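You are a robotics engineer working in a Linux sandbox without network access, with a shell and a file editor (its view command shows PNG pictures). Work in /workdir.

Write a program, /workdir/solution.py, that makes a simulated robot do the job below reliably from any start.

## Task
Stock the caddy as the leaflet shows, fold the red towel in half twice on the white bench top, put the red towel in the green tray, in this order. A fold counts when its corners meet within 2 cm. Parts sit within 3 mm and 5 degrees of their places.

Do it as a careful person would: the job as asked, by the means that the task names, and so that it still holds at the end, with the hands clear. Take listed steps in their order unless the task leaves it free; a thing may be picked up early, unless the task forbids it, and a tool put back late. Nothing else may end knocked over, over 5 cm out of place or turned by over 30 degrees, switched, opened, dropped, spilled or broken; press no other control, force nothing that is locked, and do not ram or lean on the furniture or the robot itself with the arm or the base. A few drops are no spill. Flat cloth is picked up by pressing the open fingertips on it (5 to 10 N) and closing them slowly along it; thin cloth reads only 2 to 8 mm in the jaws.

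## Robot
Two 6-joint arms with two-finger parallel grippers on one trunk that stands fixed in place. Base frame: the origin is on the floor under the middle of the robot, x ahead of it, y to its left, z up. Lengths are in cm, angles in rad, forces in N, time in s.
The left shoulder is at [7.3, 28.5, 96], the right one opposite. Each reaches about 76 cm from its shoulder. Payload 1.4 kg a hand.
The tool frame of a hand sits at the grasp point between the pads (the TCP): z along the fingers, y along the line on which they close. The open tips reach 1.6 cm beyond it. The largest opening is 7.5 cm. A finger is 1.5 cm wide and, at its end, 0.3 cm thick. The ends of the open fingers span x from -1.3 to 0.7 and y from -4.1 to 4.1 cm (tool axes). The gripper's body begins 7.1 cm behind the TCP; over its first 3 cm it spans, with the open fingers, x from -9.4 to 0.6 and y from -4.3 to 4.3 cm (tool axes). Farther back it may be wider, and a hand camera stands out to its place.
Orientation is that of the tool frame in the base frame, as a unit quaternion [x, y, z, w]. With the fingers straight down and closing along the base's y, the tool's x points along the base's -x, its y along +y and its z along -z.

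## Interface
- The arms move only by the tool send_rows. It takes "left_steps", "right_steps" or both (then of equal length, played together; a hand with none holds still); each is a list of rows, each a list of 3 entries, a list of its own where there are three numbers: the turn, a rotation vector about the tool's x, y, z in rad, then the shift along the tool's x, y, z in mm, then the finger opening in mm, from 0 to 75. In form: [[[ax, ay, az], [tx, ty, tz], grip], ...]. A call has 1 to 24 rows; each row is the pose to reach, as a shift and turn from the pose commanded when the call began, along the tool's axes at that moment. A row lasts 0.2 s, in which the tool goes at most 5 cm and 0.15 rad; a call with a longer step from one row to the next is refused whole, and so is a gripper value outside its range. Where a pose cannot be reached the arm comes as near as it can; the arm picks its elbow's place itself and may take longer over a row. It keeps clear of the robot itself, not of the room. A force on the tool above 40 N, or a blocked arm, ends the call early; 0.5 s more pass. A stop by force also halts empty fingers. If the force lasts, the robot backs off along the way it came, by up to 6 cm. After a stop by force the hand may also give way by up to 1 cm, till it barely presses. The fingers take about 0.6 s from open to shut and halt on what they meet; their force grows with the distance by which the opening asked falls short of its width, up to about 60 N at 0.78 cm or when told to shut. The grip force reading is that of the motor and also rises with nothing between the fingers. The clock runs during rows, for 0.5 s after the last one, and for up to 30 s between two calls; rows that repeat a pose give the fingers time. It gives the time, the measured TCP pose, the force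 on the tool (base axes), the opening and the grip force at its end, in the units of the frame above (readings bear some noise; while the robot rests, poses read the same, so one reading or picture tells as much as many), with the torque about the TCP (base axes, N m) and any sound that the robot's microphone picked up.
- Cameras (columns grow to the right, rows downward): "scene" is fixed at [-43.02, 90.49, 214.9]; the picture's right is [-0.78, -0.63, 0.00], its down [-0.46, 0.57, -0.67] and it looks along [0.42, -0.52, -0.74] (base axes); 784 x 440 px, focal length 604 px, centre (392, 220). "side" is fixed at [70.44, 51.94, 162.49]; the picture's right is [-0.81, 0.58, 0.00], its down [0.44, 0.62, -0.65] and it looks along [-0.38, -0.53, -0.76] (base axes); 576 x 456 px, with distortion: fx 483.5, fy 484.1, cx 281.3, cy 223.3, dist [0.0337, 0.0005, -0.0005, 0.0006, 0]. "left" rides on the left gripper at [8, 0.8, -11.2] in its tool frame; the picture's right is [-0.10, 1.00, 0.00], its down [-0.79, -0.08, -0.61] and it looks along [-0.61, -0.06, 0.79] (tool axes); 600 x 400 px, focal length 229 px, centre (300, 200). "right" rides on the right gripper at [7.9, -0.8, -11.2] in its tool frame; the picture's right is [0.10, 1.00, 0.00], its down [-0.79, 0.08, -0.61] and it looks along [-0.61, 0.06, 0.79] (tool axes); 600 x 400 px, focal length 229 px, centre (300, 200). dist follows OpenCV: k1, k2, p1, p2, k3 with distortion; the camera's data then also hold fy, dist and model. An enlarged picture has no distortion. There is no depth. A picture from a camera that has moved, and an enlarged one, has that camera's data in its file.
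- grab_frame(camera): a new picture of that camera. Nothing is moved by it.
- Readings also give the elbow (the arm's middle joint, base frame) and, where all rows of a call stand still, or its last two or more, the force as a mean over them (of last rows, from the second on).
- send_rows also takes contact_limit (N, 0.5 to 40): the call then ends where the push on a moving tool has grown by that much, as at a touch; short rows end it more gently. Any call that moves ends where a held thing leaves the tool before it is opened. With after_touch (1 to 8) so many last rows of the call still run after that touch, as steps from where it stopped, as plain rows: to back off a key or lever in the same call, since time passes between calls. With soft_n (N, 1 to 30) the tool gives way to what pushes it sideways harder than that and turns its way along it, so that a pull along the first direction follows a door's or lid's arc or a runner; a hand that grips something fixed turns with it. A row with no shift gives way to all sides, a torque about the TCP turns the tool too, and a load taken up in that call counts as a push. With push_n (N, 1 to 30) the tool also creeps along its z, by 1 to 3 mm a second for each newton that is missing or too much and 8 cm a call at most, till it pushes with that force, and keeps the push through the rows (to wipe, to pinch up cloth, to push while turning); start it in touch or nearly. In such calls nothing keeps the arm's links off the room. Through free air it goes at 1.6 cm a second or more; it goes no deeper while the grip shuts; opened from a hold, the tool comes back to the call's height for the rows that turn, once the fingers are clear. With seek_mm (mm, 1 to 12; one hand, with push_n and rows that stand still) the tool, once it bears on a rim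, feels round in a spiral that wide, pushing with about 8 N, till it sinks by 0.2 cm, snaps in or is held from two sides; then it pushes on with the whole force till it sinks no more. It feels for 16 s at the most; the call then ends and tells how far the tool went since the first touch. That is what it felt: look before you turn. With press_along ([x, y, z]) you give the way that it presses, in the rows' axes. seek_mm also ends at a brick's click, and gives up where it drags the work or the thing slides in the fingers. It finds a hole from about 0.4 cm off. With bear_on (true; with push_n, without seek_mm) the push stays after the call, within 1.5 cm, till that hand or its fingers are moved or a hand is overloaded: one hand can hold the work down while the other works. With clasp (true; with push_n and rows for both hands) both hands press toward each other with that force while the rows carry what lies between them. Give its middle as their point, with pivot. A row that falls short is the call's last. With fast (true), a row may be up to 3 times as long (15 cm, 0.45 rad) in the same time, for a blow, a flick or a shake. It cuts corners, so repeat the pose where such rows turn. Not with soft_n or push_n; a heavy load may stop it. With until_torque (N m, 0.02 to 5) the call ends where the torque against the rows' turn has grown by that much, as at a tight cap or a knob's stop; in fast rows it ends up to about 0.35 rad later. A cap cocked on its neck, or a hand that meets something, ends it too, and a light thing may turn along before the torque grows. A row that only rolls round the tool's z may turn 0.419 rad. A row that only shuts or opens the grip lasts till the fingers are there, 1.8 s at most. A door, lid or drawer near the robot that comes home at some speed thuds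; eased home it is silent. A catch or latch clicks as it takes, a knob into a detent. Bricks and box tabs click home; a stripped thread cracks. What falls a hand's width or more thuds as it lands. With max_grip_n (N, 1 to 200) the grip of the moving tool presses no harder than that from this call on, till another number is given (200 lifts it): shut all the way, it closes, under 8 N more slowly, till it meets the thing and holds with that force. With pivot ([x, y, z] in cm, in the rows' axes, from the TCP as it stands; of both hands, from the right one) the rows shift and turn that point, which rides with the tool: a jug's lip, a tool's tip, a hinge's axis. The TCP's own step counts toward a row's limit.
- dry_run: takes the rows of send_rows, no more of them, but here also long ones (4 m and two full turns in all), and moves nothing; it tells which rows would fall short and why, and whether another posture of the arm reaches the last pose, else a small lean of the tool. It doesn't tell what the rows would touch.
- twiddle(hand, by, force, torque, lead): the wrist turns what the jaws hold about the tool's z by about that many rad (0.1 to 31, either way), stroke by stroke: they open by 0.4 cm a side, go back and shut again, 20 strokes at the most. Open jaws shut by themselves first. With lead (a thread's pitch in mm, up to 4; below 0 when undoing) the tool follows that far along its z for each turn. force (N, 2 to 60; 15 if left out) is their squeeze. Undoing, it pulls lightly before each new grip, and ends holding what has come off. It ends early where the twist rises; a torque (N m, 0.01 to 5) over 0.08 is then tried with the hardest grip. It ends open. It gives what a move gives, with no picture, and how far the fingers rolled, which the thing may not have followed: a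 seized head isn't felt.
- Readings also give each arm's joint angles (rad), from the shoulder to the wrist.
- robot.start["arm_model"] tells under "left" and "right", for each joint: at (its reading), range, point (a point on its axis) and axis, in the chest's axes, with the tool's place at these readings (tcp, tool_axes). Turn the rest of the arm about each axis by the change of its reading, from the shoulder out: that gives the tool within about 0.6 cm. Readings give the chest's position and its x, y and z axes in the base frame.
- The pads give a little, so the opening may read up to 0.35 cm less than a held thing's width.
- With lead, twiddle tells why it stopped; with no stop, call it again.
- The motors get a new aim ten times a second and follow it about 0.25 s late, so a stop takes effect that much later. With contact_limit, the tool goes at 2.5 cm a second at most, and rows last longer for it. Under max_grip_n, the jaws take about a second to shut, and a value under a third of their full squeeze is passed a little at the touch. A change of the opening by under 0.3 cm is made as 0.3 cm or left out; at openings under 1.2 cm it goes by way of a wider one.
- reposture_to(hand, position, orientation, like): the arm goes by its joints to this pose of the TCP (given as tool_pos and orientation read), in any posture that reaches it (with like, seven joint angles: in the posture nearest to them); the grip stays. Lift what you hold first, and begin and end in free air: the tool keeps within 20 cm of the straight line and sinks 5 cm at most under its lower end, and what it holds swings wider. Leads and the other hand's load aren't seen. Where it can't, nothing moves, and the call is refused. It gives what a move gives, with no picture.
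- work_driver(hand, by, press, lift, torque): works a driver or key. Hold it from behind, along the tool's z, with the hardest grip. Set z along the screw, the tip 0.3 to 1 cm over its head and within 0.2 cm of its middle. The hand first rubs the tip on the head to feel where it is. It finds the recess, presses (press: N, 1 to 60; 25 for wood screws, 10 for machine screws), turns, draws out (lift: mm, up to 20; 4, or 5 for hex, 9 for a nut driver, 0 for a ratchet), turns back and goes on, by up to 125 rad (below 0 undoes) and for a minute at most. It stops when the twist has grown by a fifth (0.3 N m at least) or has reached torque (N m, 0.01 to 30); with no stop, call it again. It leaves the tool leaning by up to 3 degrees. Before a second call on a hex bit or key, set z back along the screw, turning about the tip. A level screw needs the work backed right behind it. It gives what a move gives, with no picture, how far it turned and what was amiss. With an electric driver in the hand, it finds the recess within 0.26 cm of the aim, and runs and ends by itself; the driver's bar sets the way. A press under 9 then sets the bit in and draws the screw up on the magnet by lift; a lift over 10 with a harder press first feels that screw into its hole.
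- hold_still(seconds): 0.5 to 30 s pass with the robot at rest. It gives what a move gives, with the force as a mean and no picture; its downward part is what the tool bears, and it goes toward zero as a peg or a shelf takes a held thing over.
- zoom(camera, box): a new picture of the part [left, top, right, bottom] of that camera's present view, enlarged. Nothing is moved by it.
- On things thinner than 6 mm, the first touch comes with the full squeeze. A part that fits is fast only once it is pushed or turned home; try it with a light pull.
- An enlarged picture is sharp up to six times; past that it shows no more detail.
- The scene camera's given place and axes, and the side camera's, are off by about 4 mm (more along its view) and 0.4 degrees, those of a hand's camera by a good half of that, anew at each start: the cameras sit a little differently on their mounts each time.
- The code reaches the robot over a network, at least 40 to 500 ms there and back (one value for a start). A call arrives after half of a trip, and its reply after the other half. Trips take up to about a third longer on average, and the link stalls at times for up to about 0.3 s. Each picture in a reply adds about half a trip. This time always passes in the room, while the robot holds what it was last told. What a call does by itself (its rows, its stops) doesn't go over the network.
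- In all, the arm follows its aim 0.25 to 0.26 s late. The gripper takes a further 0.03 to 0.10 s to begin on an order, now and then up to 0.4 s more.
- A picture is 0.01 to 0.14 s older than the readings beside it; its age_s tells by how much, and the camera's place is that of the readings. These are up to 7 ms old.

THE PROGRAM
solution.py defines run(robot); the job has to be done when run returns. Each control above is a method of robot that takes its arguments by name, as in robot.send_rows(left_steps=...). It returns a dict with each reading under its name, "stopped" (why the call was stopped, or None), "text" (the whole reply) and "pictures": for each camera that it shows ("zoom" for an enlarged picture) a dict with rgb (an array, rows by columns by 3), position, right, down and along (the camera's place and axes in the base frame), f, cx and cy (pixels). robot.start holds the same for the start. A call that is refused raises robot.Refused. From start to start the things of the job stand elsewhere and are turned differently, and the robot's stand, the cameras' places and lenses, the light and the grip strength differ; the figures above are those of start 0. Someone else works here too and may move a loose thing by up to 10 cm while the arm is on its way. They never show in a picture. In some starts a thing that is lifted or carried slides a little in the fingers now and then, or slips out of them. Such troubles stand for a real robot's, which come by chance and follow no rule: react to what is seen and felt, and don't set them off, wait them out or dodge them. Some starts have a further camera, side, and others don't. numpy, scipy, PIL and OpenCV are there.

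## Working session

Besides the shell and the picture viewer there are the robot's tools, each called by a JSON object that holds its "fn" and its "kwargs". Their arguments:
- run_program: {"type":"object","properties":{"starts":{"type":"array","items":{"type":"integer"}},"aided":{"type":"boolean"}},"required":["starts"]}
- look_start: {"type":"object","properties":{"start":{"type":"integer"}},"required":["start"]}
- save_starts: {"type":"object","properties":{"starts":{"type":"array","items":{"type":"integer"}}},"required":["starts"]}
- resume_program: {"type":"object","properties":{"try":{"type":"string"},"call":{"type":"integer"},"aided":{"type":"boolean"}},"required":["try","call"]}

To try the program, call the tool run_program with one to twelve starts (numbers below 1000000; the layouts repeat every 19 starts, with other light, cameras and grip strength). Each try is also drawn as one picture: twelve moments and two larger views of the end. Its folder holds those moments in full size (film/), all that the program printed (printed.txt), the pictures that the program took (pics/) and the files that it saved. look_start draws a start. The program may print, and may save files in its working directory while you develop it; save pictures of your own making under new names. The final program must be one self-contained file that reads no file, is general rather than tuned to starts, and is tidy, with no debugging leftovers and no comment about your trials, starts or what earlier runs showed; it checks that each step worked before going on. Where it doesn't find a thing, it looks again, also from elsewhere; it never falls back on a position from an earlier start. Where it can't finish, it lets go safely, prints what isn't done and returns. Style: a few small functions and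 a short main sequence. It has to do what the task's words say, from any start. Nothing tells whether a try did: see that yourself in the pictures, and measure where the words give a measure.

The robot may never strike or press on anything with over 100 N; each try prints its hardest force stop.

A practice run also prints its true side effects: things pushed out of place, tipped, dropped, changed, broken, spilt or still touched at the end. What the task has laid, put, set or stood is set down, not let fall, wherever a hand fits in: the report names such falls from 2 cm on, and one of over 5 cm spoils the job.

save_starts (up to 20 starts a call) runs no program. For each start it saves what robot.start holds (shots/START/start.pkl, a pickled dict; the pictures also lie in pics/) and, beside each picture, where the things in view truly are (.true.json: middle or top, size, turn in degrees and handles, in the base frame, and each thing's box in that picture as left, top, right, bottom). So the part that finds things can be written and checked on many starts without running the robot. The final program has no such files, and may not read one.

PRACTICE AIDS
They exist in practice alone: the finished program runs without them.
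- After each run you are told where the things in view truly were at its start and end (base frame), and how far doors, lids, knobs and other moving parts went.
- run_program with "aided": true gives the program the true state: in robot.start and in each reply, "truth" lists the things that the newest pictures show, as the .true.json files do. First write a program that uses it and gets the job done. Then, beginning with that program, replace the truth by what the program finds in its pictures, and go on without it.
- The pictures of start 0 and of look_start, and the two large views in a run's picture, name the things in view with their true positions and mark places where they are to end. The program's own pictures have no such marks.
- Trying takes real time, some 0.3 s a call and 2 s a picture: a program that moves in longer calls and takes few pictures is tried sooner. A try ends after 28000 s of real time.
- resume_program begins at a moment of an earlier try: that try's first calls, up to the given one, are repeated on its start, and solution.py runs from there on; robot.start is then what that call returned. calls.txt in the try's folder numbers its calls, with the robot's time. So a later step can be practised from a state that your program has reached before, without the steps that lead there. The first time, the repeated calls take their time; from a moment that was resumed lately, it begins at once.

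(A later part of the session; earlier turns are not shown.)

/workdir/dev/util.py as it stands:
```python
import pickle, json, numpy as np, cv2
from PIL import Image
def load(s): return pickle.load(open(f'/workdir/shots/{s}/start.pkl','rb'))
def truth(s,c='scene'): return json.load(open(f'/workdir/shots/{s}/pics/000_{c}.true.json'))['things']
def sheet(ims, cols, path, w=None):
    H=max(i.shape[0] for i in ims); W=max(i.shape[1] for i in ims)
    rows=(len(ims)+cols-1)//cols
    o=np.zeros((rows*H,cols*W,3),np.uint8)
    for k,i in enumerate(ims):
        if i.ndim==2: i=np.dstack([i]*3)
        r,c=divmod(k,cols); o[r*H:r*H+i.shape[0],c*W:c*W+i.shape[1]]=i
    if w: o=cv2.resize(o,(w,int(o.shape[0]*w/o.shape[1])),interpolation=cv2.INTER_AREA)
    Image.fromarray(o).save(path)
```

View /workdir/v/a.png

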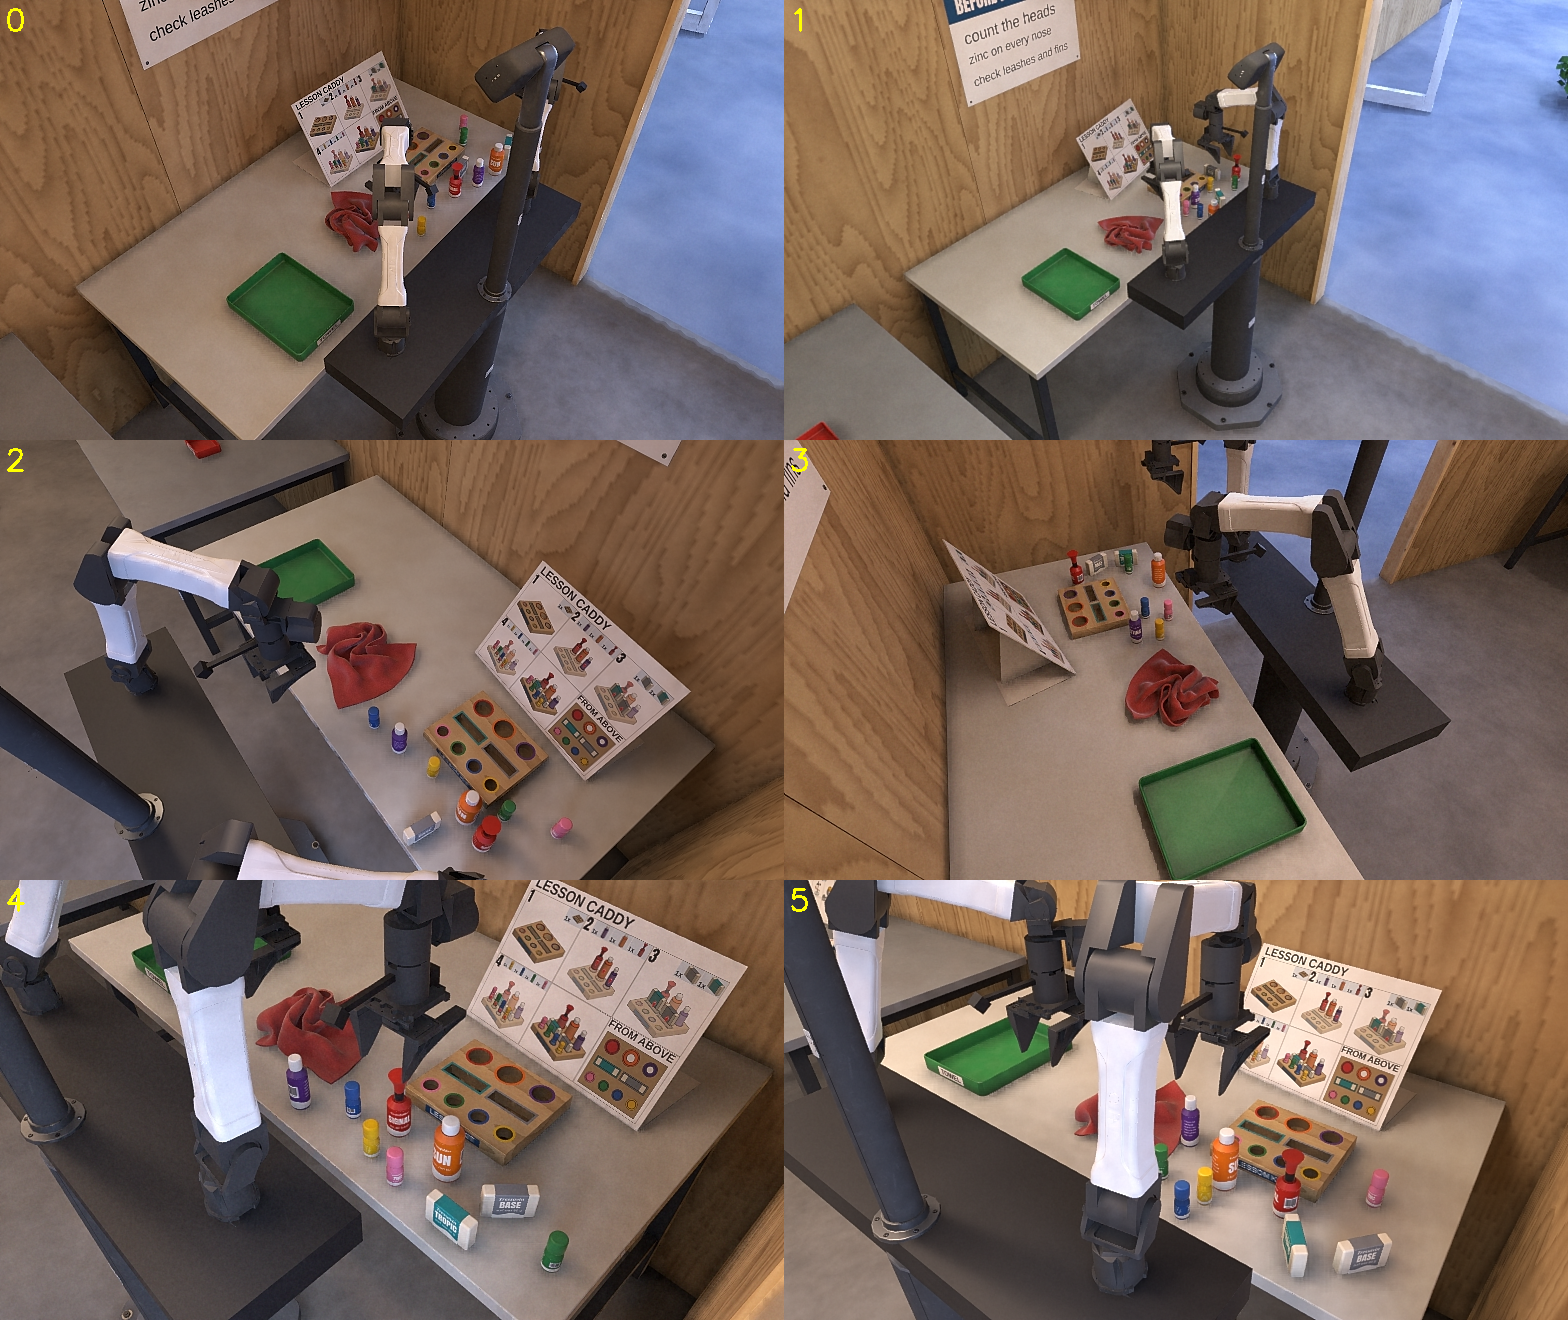

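View /workdir/v/b.png

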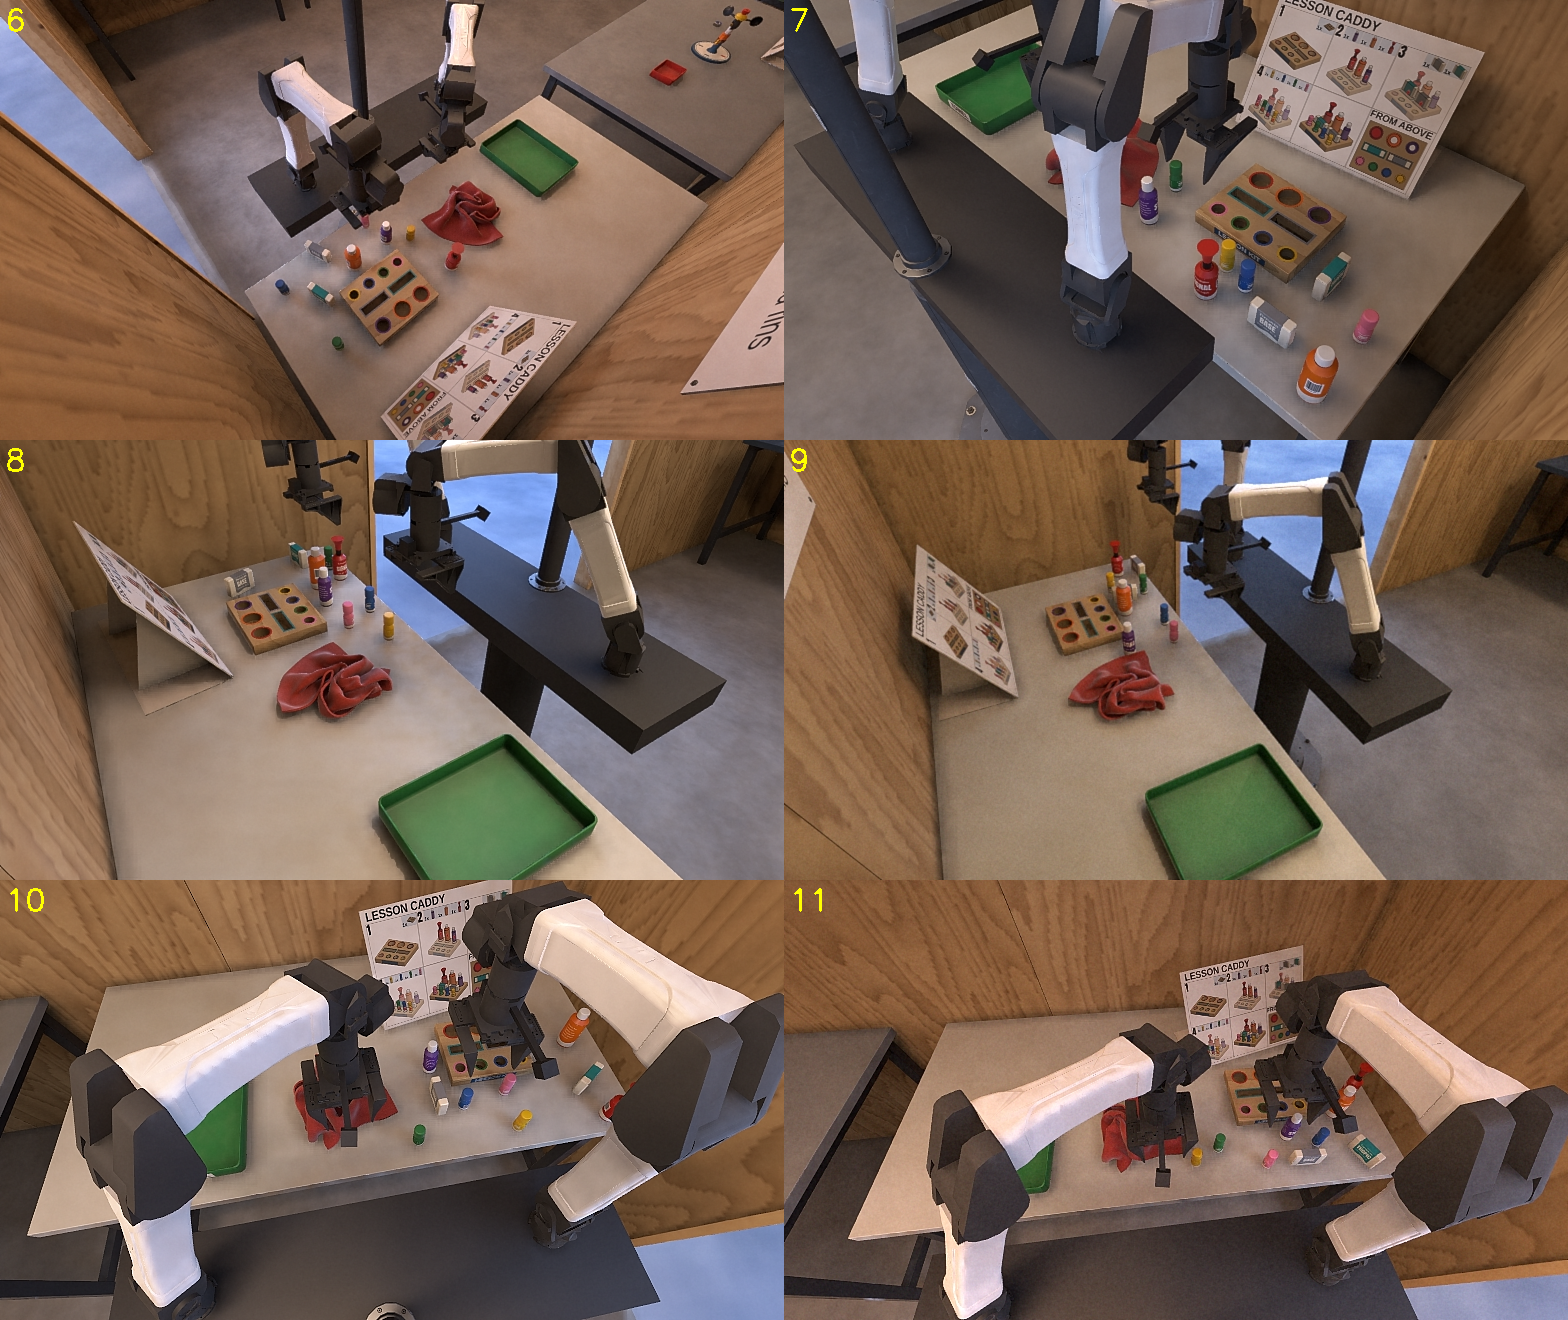

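View /workdir/v/c.png

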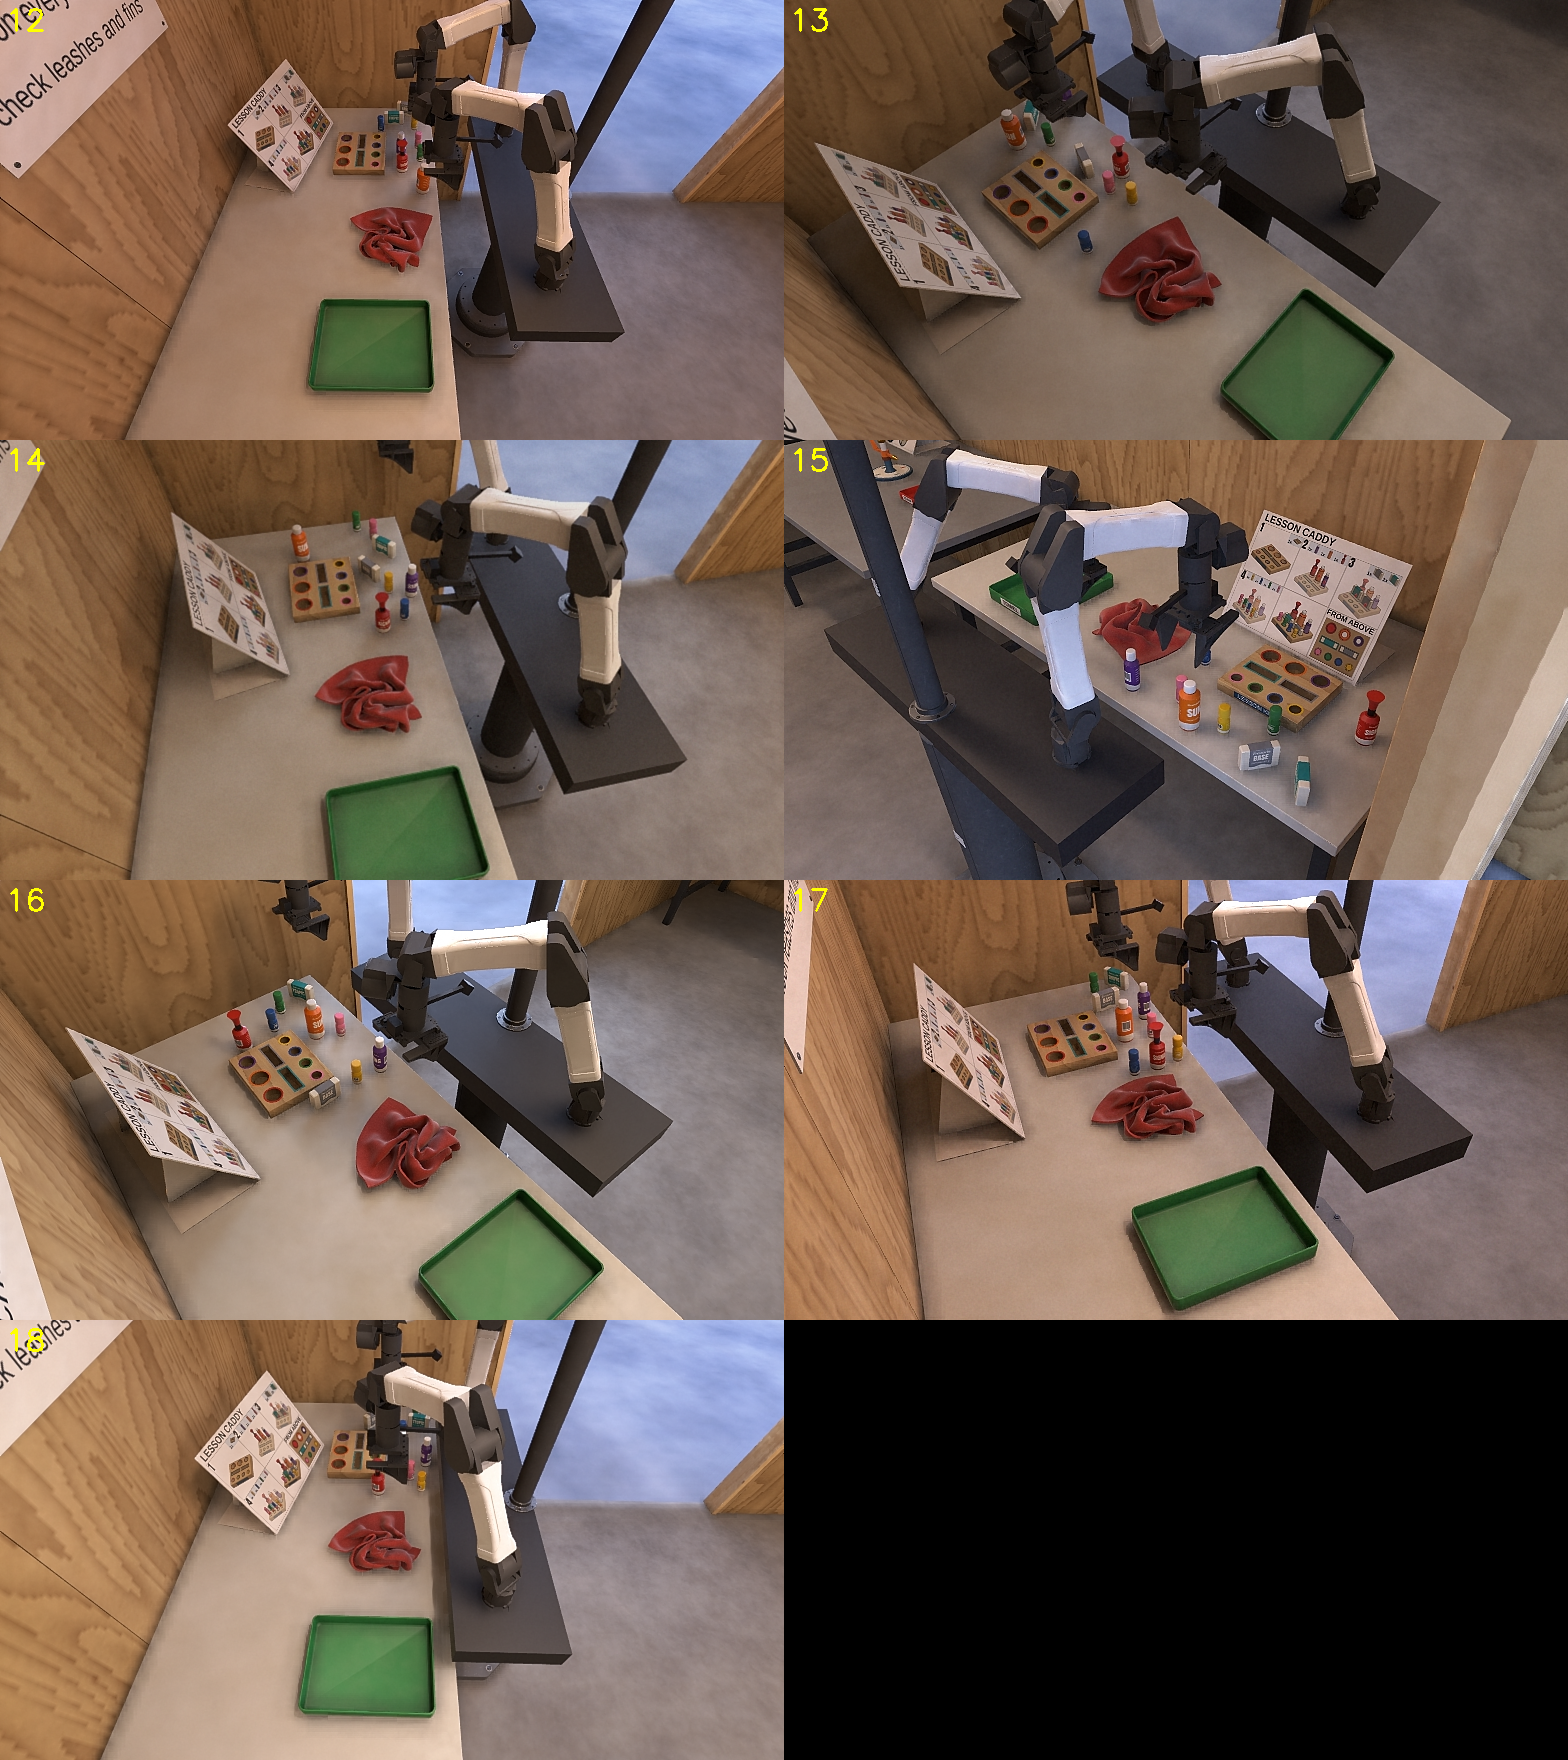

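```bash
cd /workdir/dev; python3 -c "
from util import *
for s in range(19):
    d=load(s); T={}
    for c in d['pictures']:
        for t in truth(s,c):
            T[(t['name'],tuple(t.get('centre',t.get('top'))))]=t
    print(s,[ (c,d['pictures'][c]['rgb'].shape[:2],round(d['pictures'][c]['f'])) for c in d['pictures'] if c in('scene','side')], d['pictures']['scene']['position'], d['pictures'].get('side',{}).get('position'))
    print('   ',[(t['name'][-5:],t.get('centre',t.get('top')),t.get('yaw')) for t in T.values() if t['name'] in('lesson caddy','white bench top') or (t['name']=='green tray' and 'top' in t)], len(T))
    print('   ',[(t['lies_open'],t['own_corners']) for t in T.values() if t['name']=='red towel'])
"
```

```text
0 [('scene', (440, 784), 604), ('side', (456, 576), 484)] [-43.02  90.49 214.9 ] [ 70.44  51.94 162.49]
    [('h top', [56.6, -3.0, 74.0], -90.0), (' tray', [39.6, 33.0, 74.4], -90.0), ('caddy', [48.1, -40.5, 75.5], -90.0)] 14
    [(0.35, [[34.5, 2.8, 74.3], [49.3, 1.8, 74.3], [60.0, -5.6, 77.5], [35.0, -15.9, 74.3]])]
1 [('scene', (440, 784), 604), ('side', (456, 576), 572)] [-88.48 146.87 225.09] [-26.56  77.62 195.58]
    [('h top', [56.6, 12.0, 74.0], -90.0), (' tray', [39.6, 48.0, 74.4], -90.0), ('caddy', [48.1, -25.5, 75.5], -90.0)] 13
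    [(0.35, [[30.0, 15.1, 74.3], [43.8, 19.6, 74.3], [55.7, 18.1, 77.5], [38.6, -2.9, 74.3]])]
2 [('scene', (440, 784), 459), ('side', (456, 576), 390)] [ 17.34 -50.8  174.2 ] [ 29.75  62.09 174.2 ]
    [('h top', [71.6, 12.0, 74.0], -90.0), (' tray', [54.6, 48.0, 74.4], -90.0)] 12
    [(0.37, [[46.8, 23.9, 74.3], [59.9, 18.4, 74.3], [68.4, 6.9, 76.8], [41.1, 3.7, 74.3]])]
3 [('scene', (440, 784), 409), ('side', (456, 576), 454)] [ 66.34  67.95 160.03] [  6.12  11.93 186.72]
    [('h top', [61.6, 2.0, 74.0], -90.0), (' tray', [44.6, 38.0, 74.4], -90.0)] 12
    [(0.35, [[29.4, 6.6, 74.3], [43.1, 11.7, 74.4], [54.7, 11.3, 77.2], [39.2, -10.8, 74.3]])]
4 [('scene', (440, 784), 604), ('side', (456, 576), 440)] [-11.76 -77.29 149.77] [ 56.43  75.79 149.77]
    [('h top', [61.6, 2.0, 74.0], -90.0), (' tray', [44.6, 38.0, 74.4], -90.0), ('caddy', [53.1, -35.5, 75.5], -90.0)] 13
    [(0.35, [[33.6, 6.7, 74.3], [48.0, 7.5, 74.3], [59.5, 2.5, 76.8], [36.6, -12.5, 74.3]])]
5 [('scene', (440, 784), 542), ('side', (456, 576), 436)] [-25.69 -60.95 141.92] [ 45.82  88.13 141.91]
    [('h top', [61.6, 7.0, 74.0], -90.0), (' tray', [44.6, 43.0, 74.4], -90.0), ('caddy', [53.1, -30.5, 75.5], -90.0)] 13
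    [(0.35, [[32.8, 6.3, 74.3], [47.3, 5.9, 74.3], [58.4, -0.4, 76.7], [34.2, -13.5, 74.3]])]
6 [('scene', (440, 784), 341), ('side', (456, 576), 613)] [ 73.01 -51.39 172.33] [-47.57 106.77 206.96]
    [('h top', [56.6, 7.0, 74.0], -90.0), (' tray', [39.6, 43.0, 74.4], -90.0), ('caddy', [48.1, -30.5, 75.5], -90.0)] 13
    [(0.34, [[30.9, 12.8, 74.3], [45.1, 14.2, 74.3], [56.7, 9.8, 76.4], [34.5, -5.5, 74.3]])]
7 [('scene', (440, 784), 548), ('side', (456, 576), 378)] [-15.58 -66.76 154.47] [ 67.94 -60.46 172.22]
    [('h top', [56.6, 7.0, 74.0], -90.0), (' tray', [39.6, 43.0, 74.4], -90.0), ('caddy', [48.1, -30.5, 75.5], -90.0)] 13
    [(0.35, [[25.4, 10.2, 74.3], [39.5, 13.5, 74.3], [51.8, 11.1, 76.9], [32.7, -7.9, 74.3]])]
8 [('scene', (440, 784), 486), ('side', (456, 576), 375)] [ 81.08  68.63 147.51] [ 11.17  13.47 189.59]
    [('h top', [61.6, 2.0, 74.0], -90.0), (' tray', [44.6, 38.0, 74.4], -90.0), ('caddy', [53.1, -35.5, 75.5], -90.0)] 13
    [(0.34, [[38.0, -3.3, 74.3], [52.2, 0.7, 74.3], [64.5, -1.6, 76.3], [44.6, -19.4, 74.3]])]
9 [('scene', (440, 784), 426), ('side', (456, 576), 613)] [ 77.45  75.37 157.63] [-54.96 100.58 204.36]
    [('h top', [66.6, 7.0, 74.0], -90.0), (' tray', [49.6, 43.0, 74.4], -90.0)] 12
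    [(0.34, [[45.3, 7.5, 74.3], [59.9, 6.4, 74.3], [71.1, -0.8, 76.7], [46.1, -11.1, 74.9]])]
10 [('scene', (440, 784), 337), ('side', (456, 576), 405)] [  1.9   -1.16 148.73] [ 79.41 -62.71 179.46]
    [('h top', [61.6, 2.0, 74.0], -90.0), (' tray', [44.6, 38.0, 74.4], -90.0), ('caddy', [53.1, -35.5, 75.5], -90.0)] 13
    [(0.34, [[32.1, 8.4, 74.3], [46.2, 11.6, 74.3], [58.4, 8.9, 76.7], [38.8, -9.6, 74.3]])]
11 [('scene', (440, 784), 302), ('side', (456, 576), 378)] [  2.61  -0.88 149.44] [ 66.1   49.32 175.49]
    [('h top', [61.6, 2.0, 74.0], -90.0), (' tray', [44.6, 38.0, 74.4], -90.0), ('caddy', [53.1, -35.5, 75.5], -90.0)] 13
    [(0.35, [[33.2, 9.0, 74.3], [47.9, 10.5, 74.3], [59.9, 5.8, 76.2], [37.1, -9.3, 74.3]])]
12 [('scene', (440, 784), 345), ('side', (456, 576), 613)] [ 43.87  73.15 162.82] [ 89.05 108.44 225.18]
    [('h top', [66.6, 7.0, 74.0], -90.0), (' tray', [49.6, 43.0, 74.4], -90.0), ('caddy', [58.1, -30.5, 75.5], -90.0)] 13
    [(0.37, [[37.5, 19.6, 74.3], [50.9, 14.3, 74.5], [59.2, 3.1, 76.4], [32.0, -0.1, 74.3]])]
13 [('scene', (440, 784), 493), ('side', (456, 576), 354)] [ 78.34  43.59 173.47] [ 20.53  13.92 192.36]
    [('h top', [56.6, 7.0, 74.0], -90.0), (' tray', [39.6, 43.0, 74.4], -90.0), ('caddy', [48.1, -30.5, 75.5], -90.0)] 14
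    [(0.37, [[35.5, 17.6, 74.3], [48.5, 12.0, 74.4], [56.2, 0.2, 77.5], [28.7, -2.1, 74.3]])]
14 [('scene', (440, 784), 438), ('side', (456, 576), 459)] [ 56.61  67.06 167.76] [ 20.55 -11.55 192.14]
    [('h top', [66.6, 7.0, 74.0], -90.0), (' tray', [49.6, 43.0, 74.4], -90.0)] 12
    [(0.34, [[39.4, 17.3, 74.3], [53.8, 15.2, 74.3], [64.1, 7.6, 76.7], [38.7, -1.4, 74.3]])]
15 [('scene', (440, 784), 604), ('side', (456, 576), 433)] [-36.31 -95.72 166.17] [ 71.21  69.43 147.02]
    [('h top', [66.6, -3.0, 74.0], -90.0), (' tray', [49.6, 33.0, 74.4], -90.0), ('caddy', [58.1, -40.5, 75.5], -90.0)] 13
    [(0.36, [[43.6, 9.2, 74.3], [57.8, 4.8, 74.5], [66.7, -5.2, 76.5], [40.0, -9.5, 74.3]])]
16 [('scene', (440, 784), 483), ('side', (456, 576), 448)] [ 76.97  55.2  169.82] [  4.76   0.69 189.87]
    [('h top', [56.6, 7.0, 74.0], -90.0), (' tray', [39.6, 43.0, 74.4], -90.0), ('caddy', [48.1, -30.5, 75.5], -90.0)] 13
    [(0.35, [[24.1, 11.3, 74.3], [38.2, 14.6, 74.3], [50.6, 11.7, 76.8], [30.8, -6.9, 74.3]])]
17 [('scene', (440, 784), 604), ('side', (456, 576), 392)] [ 80.21  99.89 168.43] [ 19.6   17.3  190.67]
    [('h top', [61.6, 2.0, 74.0], -90.0), (' tray', [44.6, 38.0, 74.4], -90.0), ('caddy', [53.1, -35.5, 75.5], -90.0)] 13
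    [(0.34, [[32.6, 4.9, 74.3], [47.3, 4.3, 74.3], [57.7, -2.6, 75.5], [33.1, -12.4, 74.3]])]
18 [('scene', (440, 784), 382), ('side', (456, 576), 613)] [ 28.76  73.01 162.43] [-60.16 -95.51 214.08]
    [('h top', [51.6, 7.0, 74.0], -90.0), (' tray', [34.6, 43.0, 74.4], -90.0), ('caddy', [43.1, -30.5, 75.5], -90.0)] 13
    [(0.34, [[22.1, 9.0, 74.3], [36.6, 13.9, 74.3], [48.4, 10.4, 76.9], [27.1, -5.3, 74.3]])]
```

```bash
cd /workdir; cat > solution.py <<'E'
import numpy as np, time, pickle
from PIL import Image
def run(robot):
    t=time.time()
    for n,b in enumerate([(460,0,750,260),(510,0,640,110),(610,20,750,150),(470,70,600,200),(560,120,700,255),(390,150,580,290),(240,160,540,360),(390,290,600,410)]):
        r=robot.zoom(camera='scene',box=list(b))
        p=r['pictures']['zoom']
        print(p['rgb'].shape,{k:v for k,v in p.items() if k!='rgb'},time.time()-t)
        Image.fromarray(p['rgb']).save(f'z{n}.png')
    print(r.keys(), r['text'])
    r=robot.send_rows(right_steps=[[[0,0,0],[0,0,-20],75]])
    print(r.keys(), r['pictures'].keys(), r['text'],time.time()-t)
    r=robot.hold_still(seconds=1)
    print(r.keys(), r['pictures'].keys(), r['text'],time.time()-t)
    r=robot.grab_frame(camera='right')
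    print(r.keys(), r['pictures'].keys(), r['text'],time.time()-t)
    r=robot.zoom(camera='right',box=[0,0,600,400])
    print(r['pictures']['zoom']['rgb'].shape, r['text'],time.time()-t)
    r=robot.dry_run(right_steps=[[[0,0,0],[-300,0,-20],75],[[0,0,0],[-600,0,-20],75]])
    print(r,time.time()-t)
    print(robot.start.get('truth'))
    print([a for a in dir(robot) if not a.startswith('_')])
E
```

```text
(no output)
```

{"fn": "run_program", "kwargs": {"starts": [4], "aided": true}}

```text
start 4: the program ran to its end; ended at 5 s after 13 calls; force stops 0; side effects: none; picture: runs/002_start4/film.png
truly, at the start (base frame, cm): signal horn middle [37.5, -29.0, 80.2], turned -42.0 degrees; sun lotion bottle middle [36.4, -40.8, 80.0], turned -85.0 degrees; sting spray can middle [29.6, -12.5, 79.4], turned 164.0 degrees; lesson wax block middle [28.7, -48.3, 76.7], turned -90.0 degrees; lesson wax block middle [37.2, -52.1, 76.7], turned -45.0 degrees; face zinc stick middle [29.3, -36.3, 77.5], turned -22.0 degrees; face zinc stick middle [34.3, -62.0, 77.5], turned -163.0 degrees; face zinc stick middle [34.5, -21.0, 77.5], turned 174.0 degrees; face zinc stick middle [30.7, -29.6, 77.5], turned 35.0 degrees; red towel middle [44.9, 2.6, 76.0], its own corners [[33.6, 6.7, 74.3], [48.0, 7.5, 74.3], [59.5, 2.5, 76.8], [36.6, -12.5, 74.3]], 35% lying open; white bench top top [61.6, 2.0, 74.0], turned -90.0 degrees; green tray top [44.6, 38.0, 74.4], turned -90.0 degrees; lesson caddy middle [53.1, -35.5, 75.5], turned -90.0 degrees
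truly, at the end (base frame, cm): signal horn middle [37.5, -29.0, 80.2], turned -42.0 degrees; sun lotion bottle middle [36.4, -40.8, 80.0], turned -85.0 degrees; sting spray can middle [29.6, -12.5, 79.4], turned 164.0 degrees; lesson wax block middle [28.7, -48.3, 76.7], turned -90.0 degrees; lesson wax block middle [37.2, -52.1, 76.7], turned -45.0 degrees; face zinc stick middle [29.3, -36.3, 77.5], turned -22.0 degrees; face zinc stick middle [34.3, -62.0, 77.5], turned -163.0 degrees; face zinc stick middle [34.5, -21.0, 77.5], turned 174.0 degrees; face zinc stick middle [30.7, -29.6, 77.5], turned 35.0 degrees; red towel middle [44.9, 2.6, 76.0], its own corners [[33.6, 6.7, 74.3], [48.0, 7.5, 74.3], [59.5, 2.5, 76.8], [36.6, -12.5, 74.3]], 35% lying open; white bench top top [61.6, 2.0, 74.0], turned -90.0 degrees; green tray top [44.6, 38.0, 74.4], turned -90.0 degrees; lesson caddy middle [53.1, -35.5, 75.5], turned -90.0 degrees
: [74.0, 81.1]}, {'name': 'red towel', 'centre': [44.9, 2.6, 76.0], 'corners': [[33.6, 6.7, 74.3], [36.6, -12.5, 74.3], [56.5, -4.1, 75.1], [51.5, 10.5, 75.6]], 'top_z': 80.1, 'own_corners': [[33.6, 6.7, 74.3], [48.0, 7.5, 74.3], [59.5, 2.5, 76.8], [36.6, -12.5, 74.3]], 'lies_open': 0.35}, {'name': 'white bench top', 'top': [61.6, 2.0, 74.0], 'size': [138.0, 72.0], 'yaw': -90.0}, {'name': 'green tray', 'top': [44.6, 38.0, 74.4], 'size': [21.0, 28.0], 'yaw': -90.0}, {'name': 'lesson caddy', 'centre': [53.1, -35.5, 75.5], 'size': [22.0, 19.0, 3.0], 'yaw': -90.0, 'tilt': 0, 'foot_top_z': [74.0, 77.0]}], 'pictures': {}} 20.892956972122192
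[{'name': 'signal horn', 'centre': [37.5, -29.0, 80.2], 'size': [4.0, 4.0, 12.5], 'yaw': -42.0, 'tilt': 0, 'foot_top_z': [74.0, 86.5]}, {'name': 'sun lotion bottle', 'centre': [36.4, -40.8, 80.0], 'size': [4.5, 4.5, 12.0], 'yaw': -85.0, 'tilt': 0, 'foot_top_z': [74.0, 86.0]}, {'name': 'sting spray can', 'centre': [29.6, -12.5, 79.4], 'size': [3.5, 3.5, 10.9], 'yaw': 164.0, 'tilt': 0, 'foot_top_z': [74.0, 84.9]}, {'name': 'lesson wax block', 'centre': [28.7, -48.3, 76.7], 'size': [8.2, 2.2, 5.5], 'yaw': -90.0, 'tilt': 0, 'foot_top_z': [74.0, 79.5]}, {'name': 'lesson wax block', 'centre': [37.2, -52.1, 76.7], 'size': [8.2, 2.2, 5.5], 'yaw': -45.0, 'tilt': 0, 'foot_top_z': [74.0, 79.5]}, {'name': 'face zinc stick', 'centre': [29.3, -36.3, 77.5], 'size': [2.6, 2.6, 7.1], 'yaw': -22.0, 'tilt': 0, 'foot_top_z': [74.0, 81.1]}, {'name': 'face zinc stick', 'centre': [34.3, -62.0, 77.5], 'size': [2.6, 2.6, 7.1], 'yaw': -163.0, 'tilt': 0, 'foot_top_z': [74.0, 81.1]}, {'name': 'face zinc stick', 'centre': [34.5, -21.0, 77.5], 'size': [2.6, 2.6, 7.1], 'yaw': 174.0, 'tilt': 0, 'foot_top_z': [74.0, 81.1]}, {'name': 'face zinc stick', 'centre': [30.7, -29.6, 77.5], 'size': [2.6, 2.6, 7.1], 'yaw': 35.0, 'tilt': 0, 'foot_top_z': [74.0, 81.1]}, {'name': 'red towel', 'centre': [44.9, 2.6, 76.0], 'corners': [[33.6, 6.7, 74.3], [36.6, -12.5, 74.3], [56.5, -4.1, 75.1], [51.5, 10.5, 75.6]], 'top_z': 80.1, 'own_corners': [[33.6, 6.7, 74.3], [48.0, 7.5, 74.3], [59.5, 2.5, 76.8], [36.6, -12.5, 74.3]], 'lies_open': 0.35}, {'name': 'white bench top', 'top': [61.6, 2.0, 74.0], 'size': [138.0, 72.0], 'yaw': -90.0}, {'name': 'green tray', 'top': [44.6, 38.0, 74.4], 'size': [21.0, 28.0], 'yaw': -90.0}, {'name': 'lesson caddy', 'centre': [53.1, -35.5, 75.5], 'size': [22.0, 19.0, 3.0], 'yaw': -90.0, 'tilt':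 0, 'foot_top_z': [74.0, 77.0]}]
['Refused', 'start']
```

```bash
cd /workdir; ls -R runs; cut -c1-700 runs/002_start4/printed.txt | head -120; cat runs/002_start4/calls.txt | cut -c1-200
```

```text
runs:
002_start4

runs/002_start4:
calls.txt
film
film.png
pics
printed.txt
solution.py
z0.png
z1.png
z2.png
z3.png
z4.png
z5.png
z6.png
z7.png

runs/002_start4/film:
00_0s.png
01_0s.png
02_0s.png
03_5s.png
04_5s.png
05_5s.png
06_5s.png
07_5s.png
08_5s.png
09_5s.png
10_5s.png
11_5s.png

runs/002_start4/pics:
000_left.json
000_left.png
000_right.json
000_right.png
000_scene.json
000_scene.png
000_side.json
000_side.png
001_zoom.json
001_zoom.png
002_zoom.json
002_zoom.png
003_zoom.json
003_zoom.png
004_zoom.json
004_zoom.png
005_zoom.json
005_zoom.png
006_zoom.json
006_zoom.png
007_zoom.json
007_zoom.png
008_zoom.json
008_zoom.png
011_right.json
011_right.png
012_zoom.json
012_zoom.png
(440, 784, 3) {'position': array([-11.76, -77.29, 149.77]), 'right': array([ 0.7086, -0.7056,  0.    ]), 'down': array([-0.4965, -0.4985, -0.7106]), 'along': array([ 0.5015,  0.5035, -0.7036]), 'f': 1022.9, 'cx': 120.6, 'cy': 372.3, 'age_s': 0.133} 1.6064646244049072
(440, 784, 3) {'position': array([-11.76, -77.29, 149.77]), 'right': array([ 0.7086, -0.7056,  0.    ]), 'down': array([-0.4965, -0.4985, -0.7106]), 'along': array([ 0.5015,  0.5035, -0.7036]), 'f': 2417.8, 'cx': -340.0, 'cy': 880.0, 'age_s': 0.104} 3.095418930053711
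(440, 784, 3) {'position': array([-11.76, -77.29, 149.77]), 'right': array([ 0.7086, -0.7056,  0.    ]), 'down': array([-0.4965, -0.4985, -0.7106]), 'along': array([ 0.5015,  0.5035, -0.7036]), 'f': 2045.8, 'cx': -542.8, 'cy': 676.9, 'age_s': 0.118} 4.617783546447754
(440, 784, 3) {'position': array([-11.76, -77.29, 149.77]), 'right': array([ 0.7086, -0.7056,  0.    ]), 'down': array([-0.4965, -0.4985, -0.7106]), 'along': array([ 0.5015,  0.5035, -0.7036]), 'f': 2045.8, 'cx': -92.0, 'cy': 507.7, 'age_s': 0.11} 6.320990324020386
(440, 784, 3) {'position': array([-11.76, -77.29, 149.77]), 'right': array([ 0.7086, -0.7056,  0.    ]), 'down': array([-0.4965, -0.4985, -0.7106]), 'along': array([ 0.5015,  0.5035, -0.7036]), 'f': 1970.0, 'cx': -383.7, 'cy': 325.9, 'age_s': 0.114} 7.877028465270996
(440, 784, 3) {'position': array([-11.76, -77.29, 149.77]), 'right': array([ 0.7086, -0.7056,  0.    ]), 'down': array([-0.4965, -0.4985, -0.7106]), 'along': array([ 0.5015,  0.5035, -0.7036]), 'f': 1899.7, 'cx': 99.7, 'cy': 220.0, 'age_s': 0.129} 9.672648668289185
(440, 784, 3) {'position': array([-11.76, -77.29, 149.77]), 'right': array([ 0.7086, -0.7056,  0.    ]), 'down': array([-0.4965, -0.4985, -0.7106]), 'along': array([ 0.5015,  0.5035, -0.7036]), 'f': 1329.8, 'cx': 396.4, 'cy': 132.0, 'age_s': 0.12} 11.487849235534668
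(440, 784, 3) {'position': array([-11.76, -77.29, 149.77]), 'right': array([ 0.7086, -0.7056,  0.    ]), 'down': array([-0.4965, -0.4985, -0.7106]), 'along': array([ 0.5015,  0.5035, -0.7036]), 'f': 2216.3, 'cx': 14.3, 'cy': -256.7, 'age_s': 0.121} 13.16045355796814
dict_keys(['stopped', 'text', '3.67 times; it has an f, cx and cy of its own', 'truth', 'pictures']) 3.67 times; it has an f, cx and cy of its own
dict_keys(['stopped', 'text', 't', 'left_tool_pos', 'left_orientation', 'left_ft_force', 'left_moment', 'left_width', 'left_gripper_force', 'left_joint angles', 'left_elbow', 'right_tool_pos', 'right_orientation', 'right_ft_force', 'right_moment', 'right_width', 'right_gripper_force', 'right_joint angles', 'right_elbow', "right joints allow a turn about the tool's z of", 'chest position', 'chest axes', 'truth', 'pictures']) dict_keys([]) t: 3.1
left_tool_pos: [27.34, -2.3, 96.5]
left_orientation: [0.002, 1.0, -0.001, 0.004]
left_ft_force: [-0.5, 0.4, -0.4]
left_moment: [-0.02, 0.05, -0.03]
left_width: 7.5
left_gripper_force: 0.0
left_joint angles: [0.901, 0.559, 0.0, 1.166, 1.41, 1.576, 0.897]
left_elbow: [15.9, 17.51, 118.4]
right_tool_pos: [30.59, -32.85, 98.1]
right_orientation: [-0.004, 1.0, 0.003, -0.001]
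right_ft_force: [-1.5, 0.1, -1.5]
right_moment: [0.0, -0.07, 0.0]
right_width: 7.5
right_gripper_force: 0.1
right_joint angles: [-0.099, 0.075, 0.0, 1.744, 1.326, 1.566, -0.106]
right_elbow: [9.89, -30.41, 122.31]
right joints allow a turn about the tool's z of: [2.269, -2.094]
chest position: [0.0, 0.01, 95.99]
chest axes: [[1.0, 0.0, 0.0], [0.0, 1.0, 0.0], [0.0, 0.0, 1.0]] 15.222849130630493
dict_keys(['stopped', 'text', 't', 'left_tool_pos', 'left_orientation', 'left_ft_force', 'left_mean force', 'left_moment', 'left_width', 'left_gripper_force', 'left_joint angles', 'left_elbow', 'right_tool_pos', 'right_orientation', 'right_ft_force', 'right_mean force', 'right_moment', 'right_width', 'right_gripper_force', 'right_joint angles', 'right_elbow', 'chest position', 'chest axes', 'truth', 'pictures']) dict_keys([]) t: 4.7
left_tool_pos: [27.34, -2.3, 96.5]
left_orientation: [0.002, 1.0, -0.001, 0.004]
left_ft_force: [-0.1, 0.0, -0.8]
left_mean force: [0.09, 0.02, 0.15]
left_moment: [-0.01, 0.0, 0.01]
left_width: 7.5
left_gripper_force: 0.0
left_joint angles: [0.901, 0.559, 0.0, 1.166, 1.41, 1.576, 0.897]
left_elbow: [15.9, 17.51, 118.4]
right_tool_pos: [30.61, -32.86, 98.1]
right_orientation: [-0.004, 1.0, 0.003, -0.001]
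right_ft_force: [0.3, 0.5, -2.0]
right_mean force: [-0.09, -0.11, -0.96]
right_moment: [0.03, -0.06, -0.01]
right_width: 7.5
right_gripper_force: 0.1
right_joint angles: [-0.099, 0.075, 0.0, 1.744, 1.325, 1.566, -0.106]
right_elbow: [9.89, -30.41, 122.31]
chest position: [0.0, 0.01, 95.99]
chest axes: [[1.0, 0.0, 0.0], [0.0, 1.0, 0.0], [0.0, 0.0, 1.0]] 17.85274386405945
dict_keys(['stopped', 'text', 'taken', 'truth', 'pictures']) dict_keys(['right']) taken 19.28337836265564
(400, 600, 3) 1.00 times; it has an f, cx and cy of its own 20.36310076713562
{'stopped': None, 'text': 'right hand would fall short: row 1, 2 (row 1: joint 4 at its end (1 is at the shoulder); short by 17.7 cm and 0.0 rad; no clear posture reaches the last pose from here)', 'right hand would fall short': 'row 1, 2 (row 1: joint 4 at its end (1 is at the shoulder); short by 17.7 cm and 0.0 rad; no clear posture reaches the last pose from here)', 'truth': [{'name': 'signal horn', 'centre': [37.5, -29.0, 80.2], 'size': [4.0, 4.0, 12.5], 'yaw': -42.0, 'tilt': 0, 'foot_top_z': [74.0, 86.5]}, {'name': 'sun lotion bottle', 'centre': [36.4, -40.8, 80.0], 'size': [4.5, 4.5, 12.0], 'yaw': -85.0, 'tilt': 0, 'foot_top_z': [74.0, 86.0]}, {'name': 'sting spray can', 'centre': [29.
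[{'name': 'signal horn', 'centre': [37.5, -29.0, 80.2], 'size': [4.0, 4.0, 12.5], 'yaw': -42.0, 'tilt': 0, 'foot_top_z': [74.0, 86.5]}, {'name': 'sun lotion bottle', 'centre': [36.4, -40.8, 80.0], 'size': [4.5, 4.5, 12.0], 'yaw': -85.0, 'tilt': 0, 'foot_top_z': [74.0, 86.0]}, {'name': 'sting spray can', 'centre': [29.6, -12.5, 79.4], 'size': [3.5, 3.5, 10.9], 'yaw': 164.0, 'tilt': 0, 'foot_top_z': [74.0, 84.9]}, {'name': 'lesson wax block', 'centre': [28.7, -48.3, 76.7], 'size': [8.2, 2.2, 5.5], 'yaw': -90.0, 'tilt': 0, 'foot_top_z': [74.0, 79.5]}, {'name': 'lesson wax block', 'centre': [37.2, -52.1, 76.7], 'size': [8.2, 2.2, 5.5], 'yaw': -45.0, 'tilt': 0, 'foot_top_z': [74.0, 79.5]}, {'name
['Refused', 'start']
1 0.1 s zoom
2 0.3 s zoom
3 0.6 s zoom
4 0.9 s zoom
5 1.2 s zoom
6 1.5 s zoom
7 1.8 s zoom
8 2.1 s zoom
9 3.1 s send_rows
10 4.7 s hold_still
11 4.8 s grab_frame
12 4.9 s zoom
13 5.0 s dry_run
```

```bash
cd /workdir/dev; python3 -c "
from util import *
ims=[np.array(Image.open(f'../runs/002_start4/z{n}.png')) for n in range(8)]
sheet(ims,2,'../v/a.png')"
```

```text
(no output)
```

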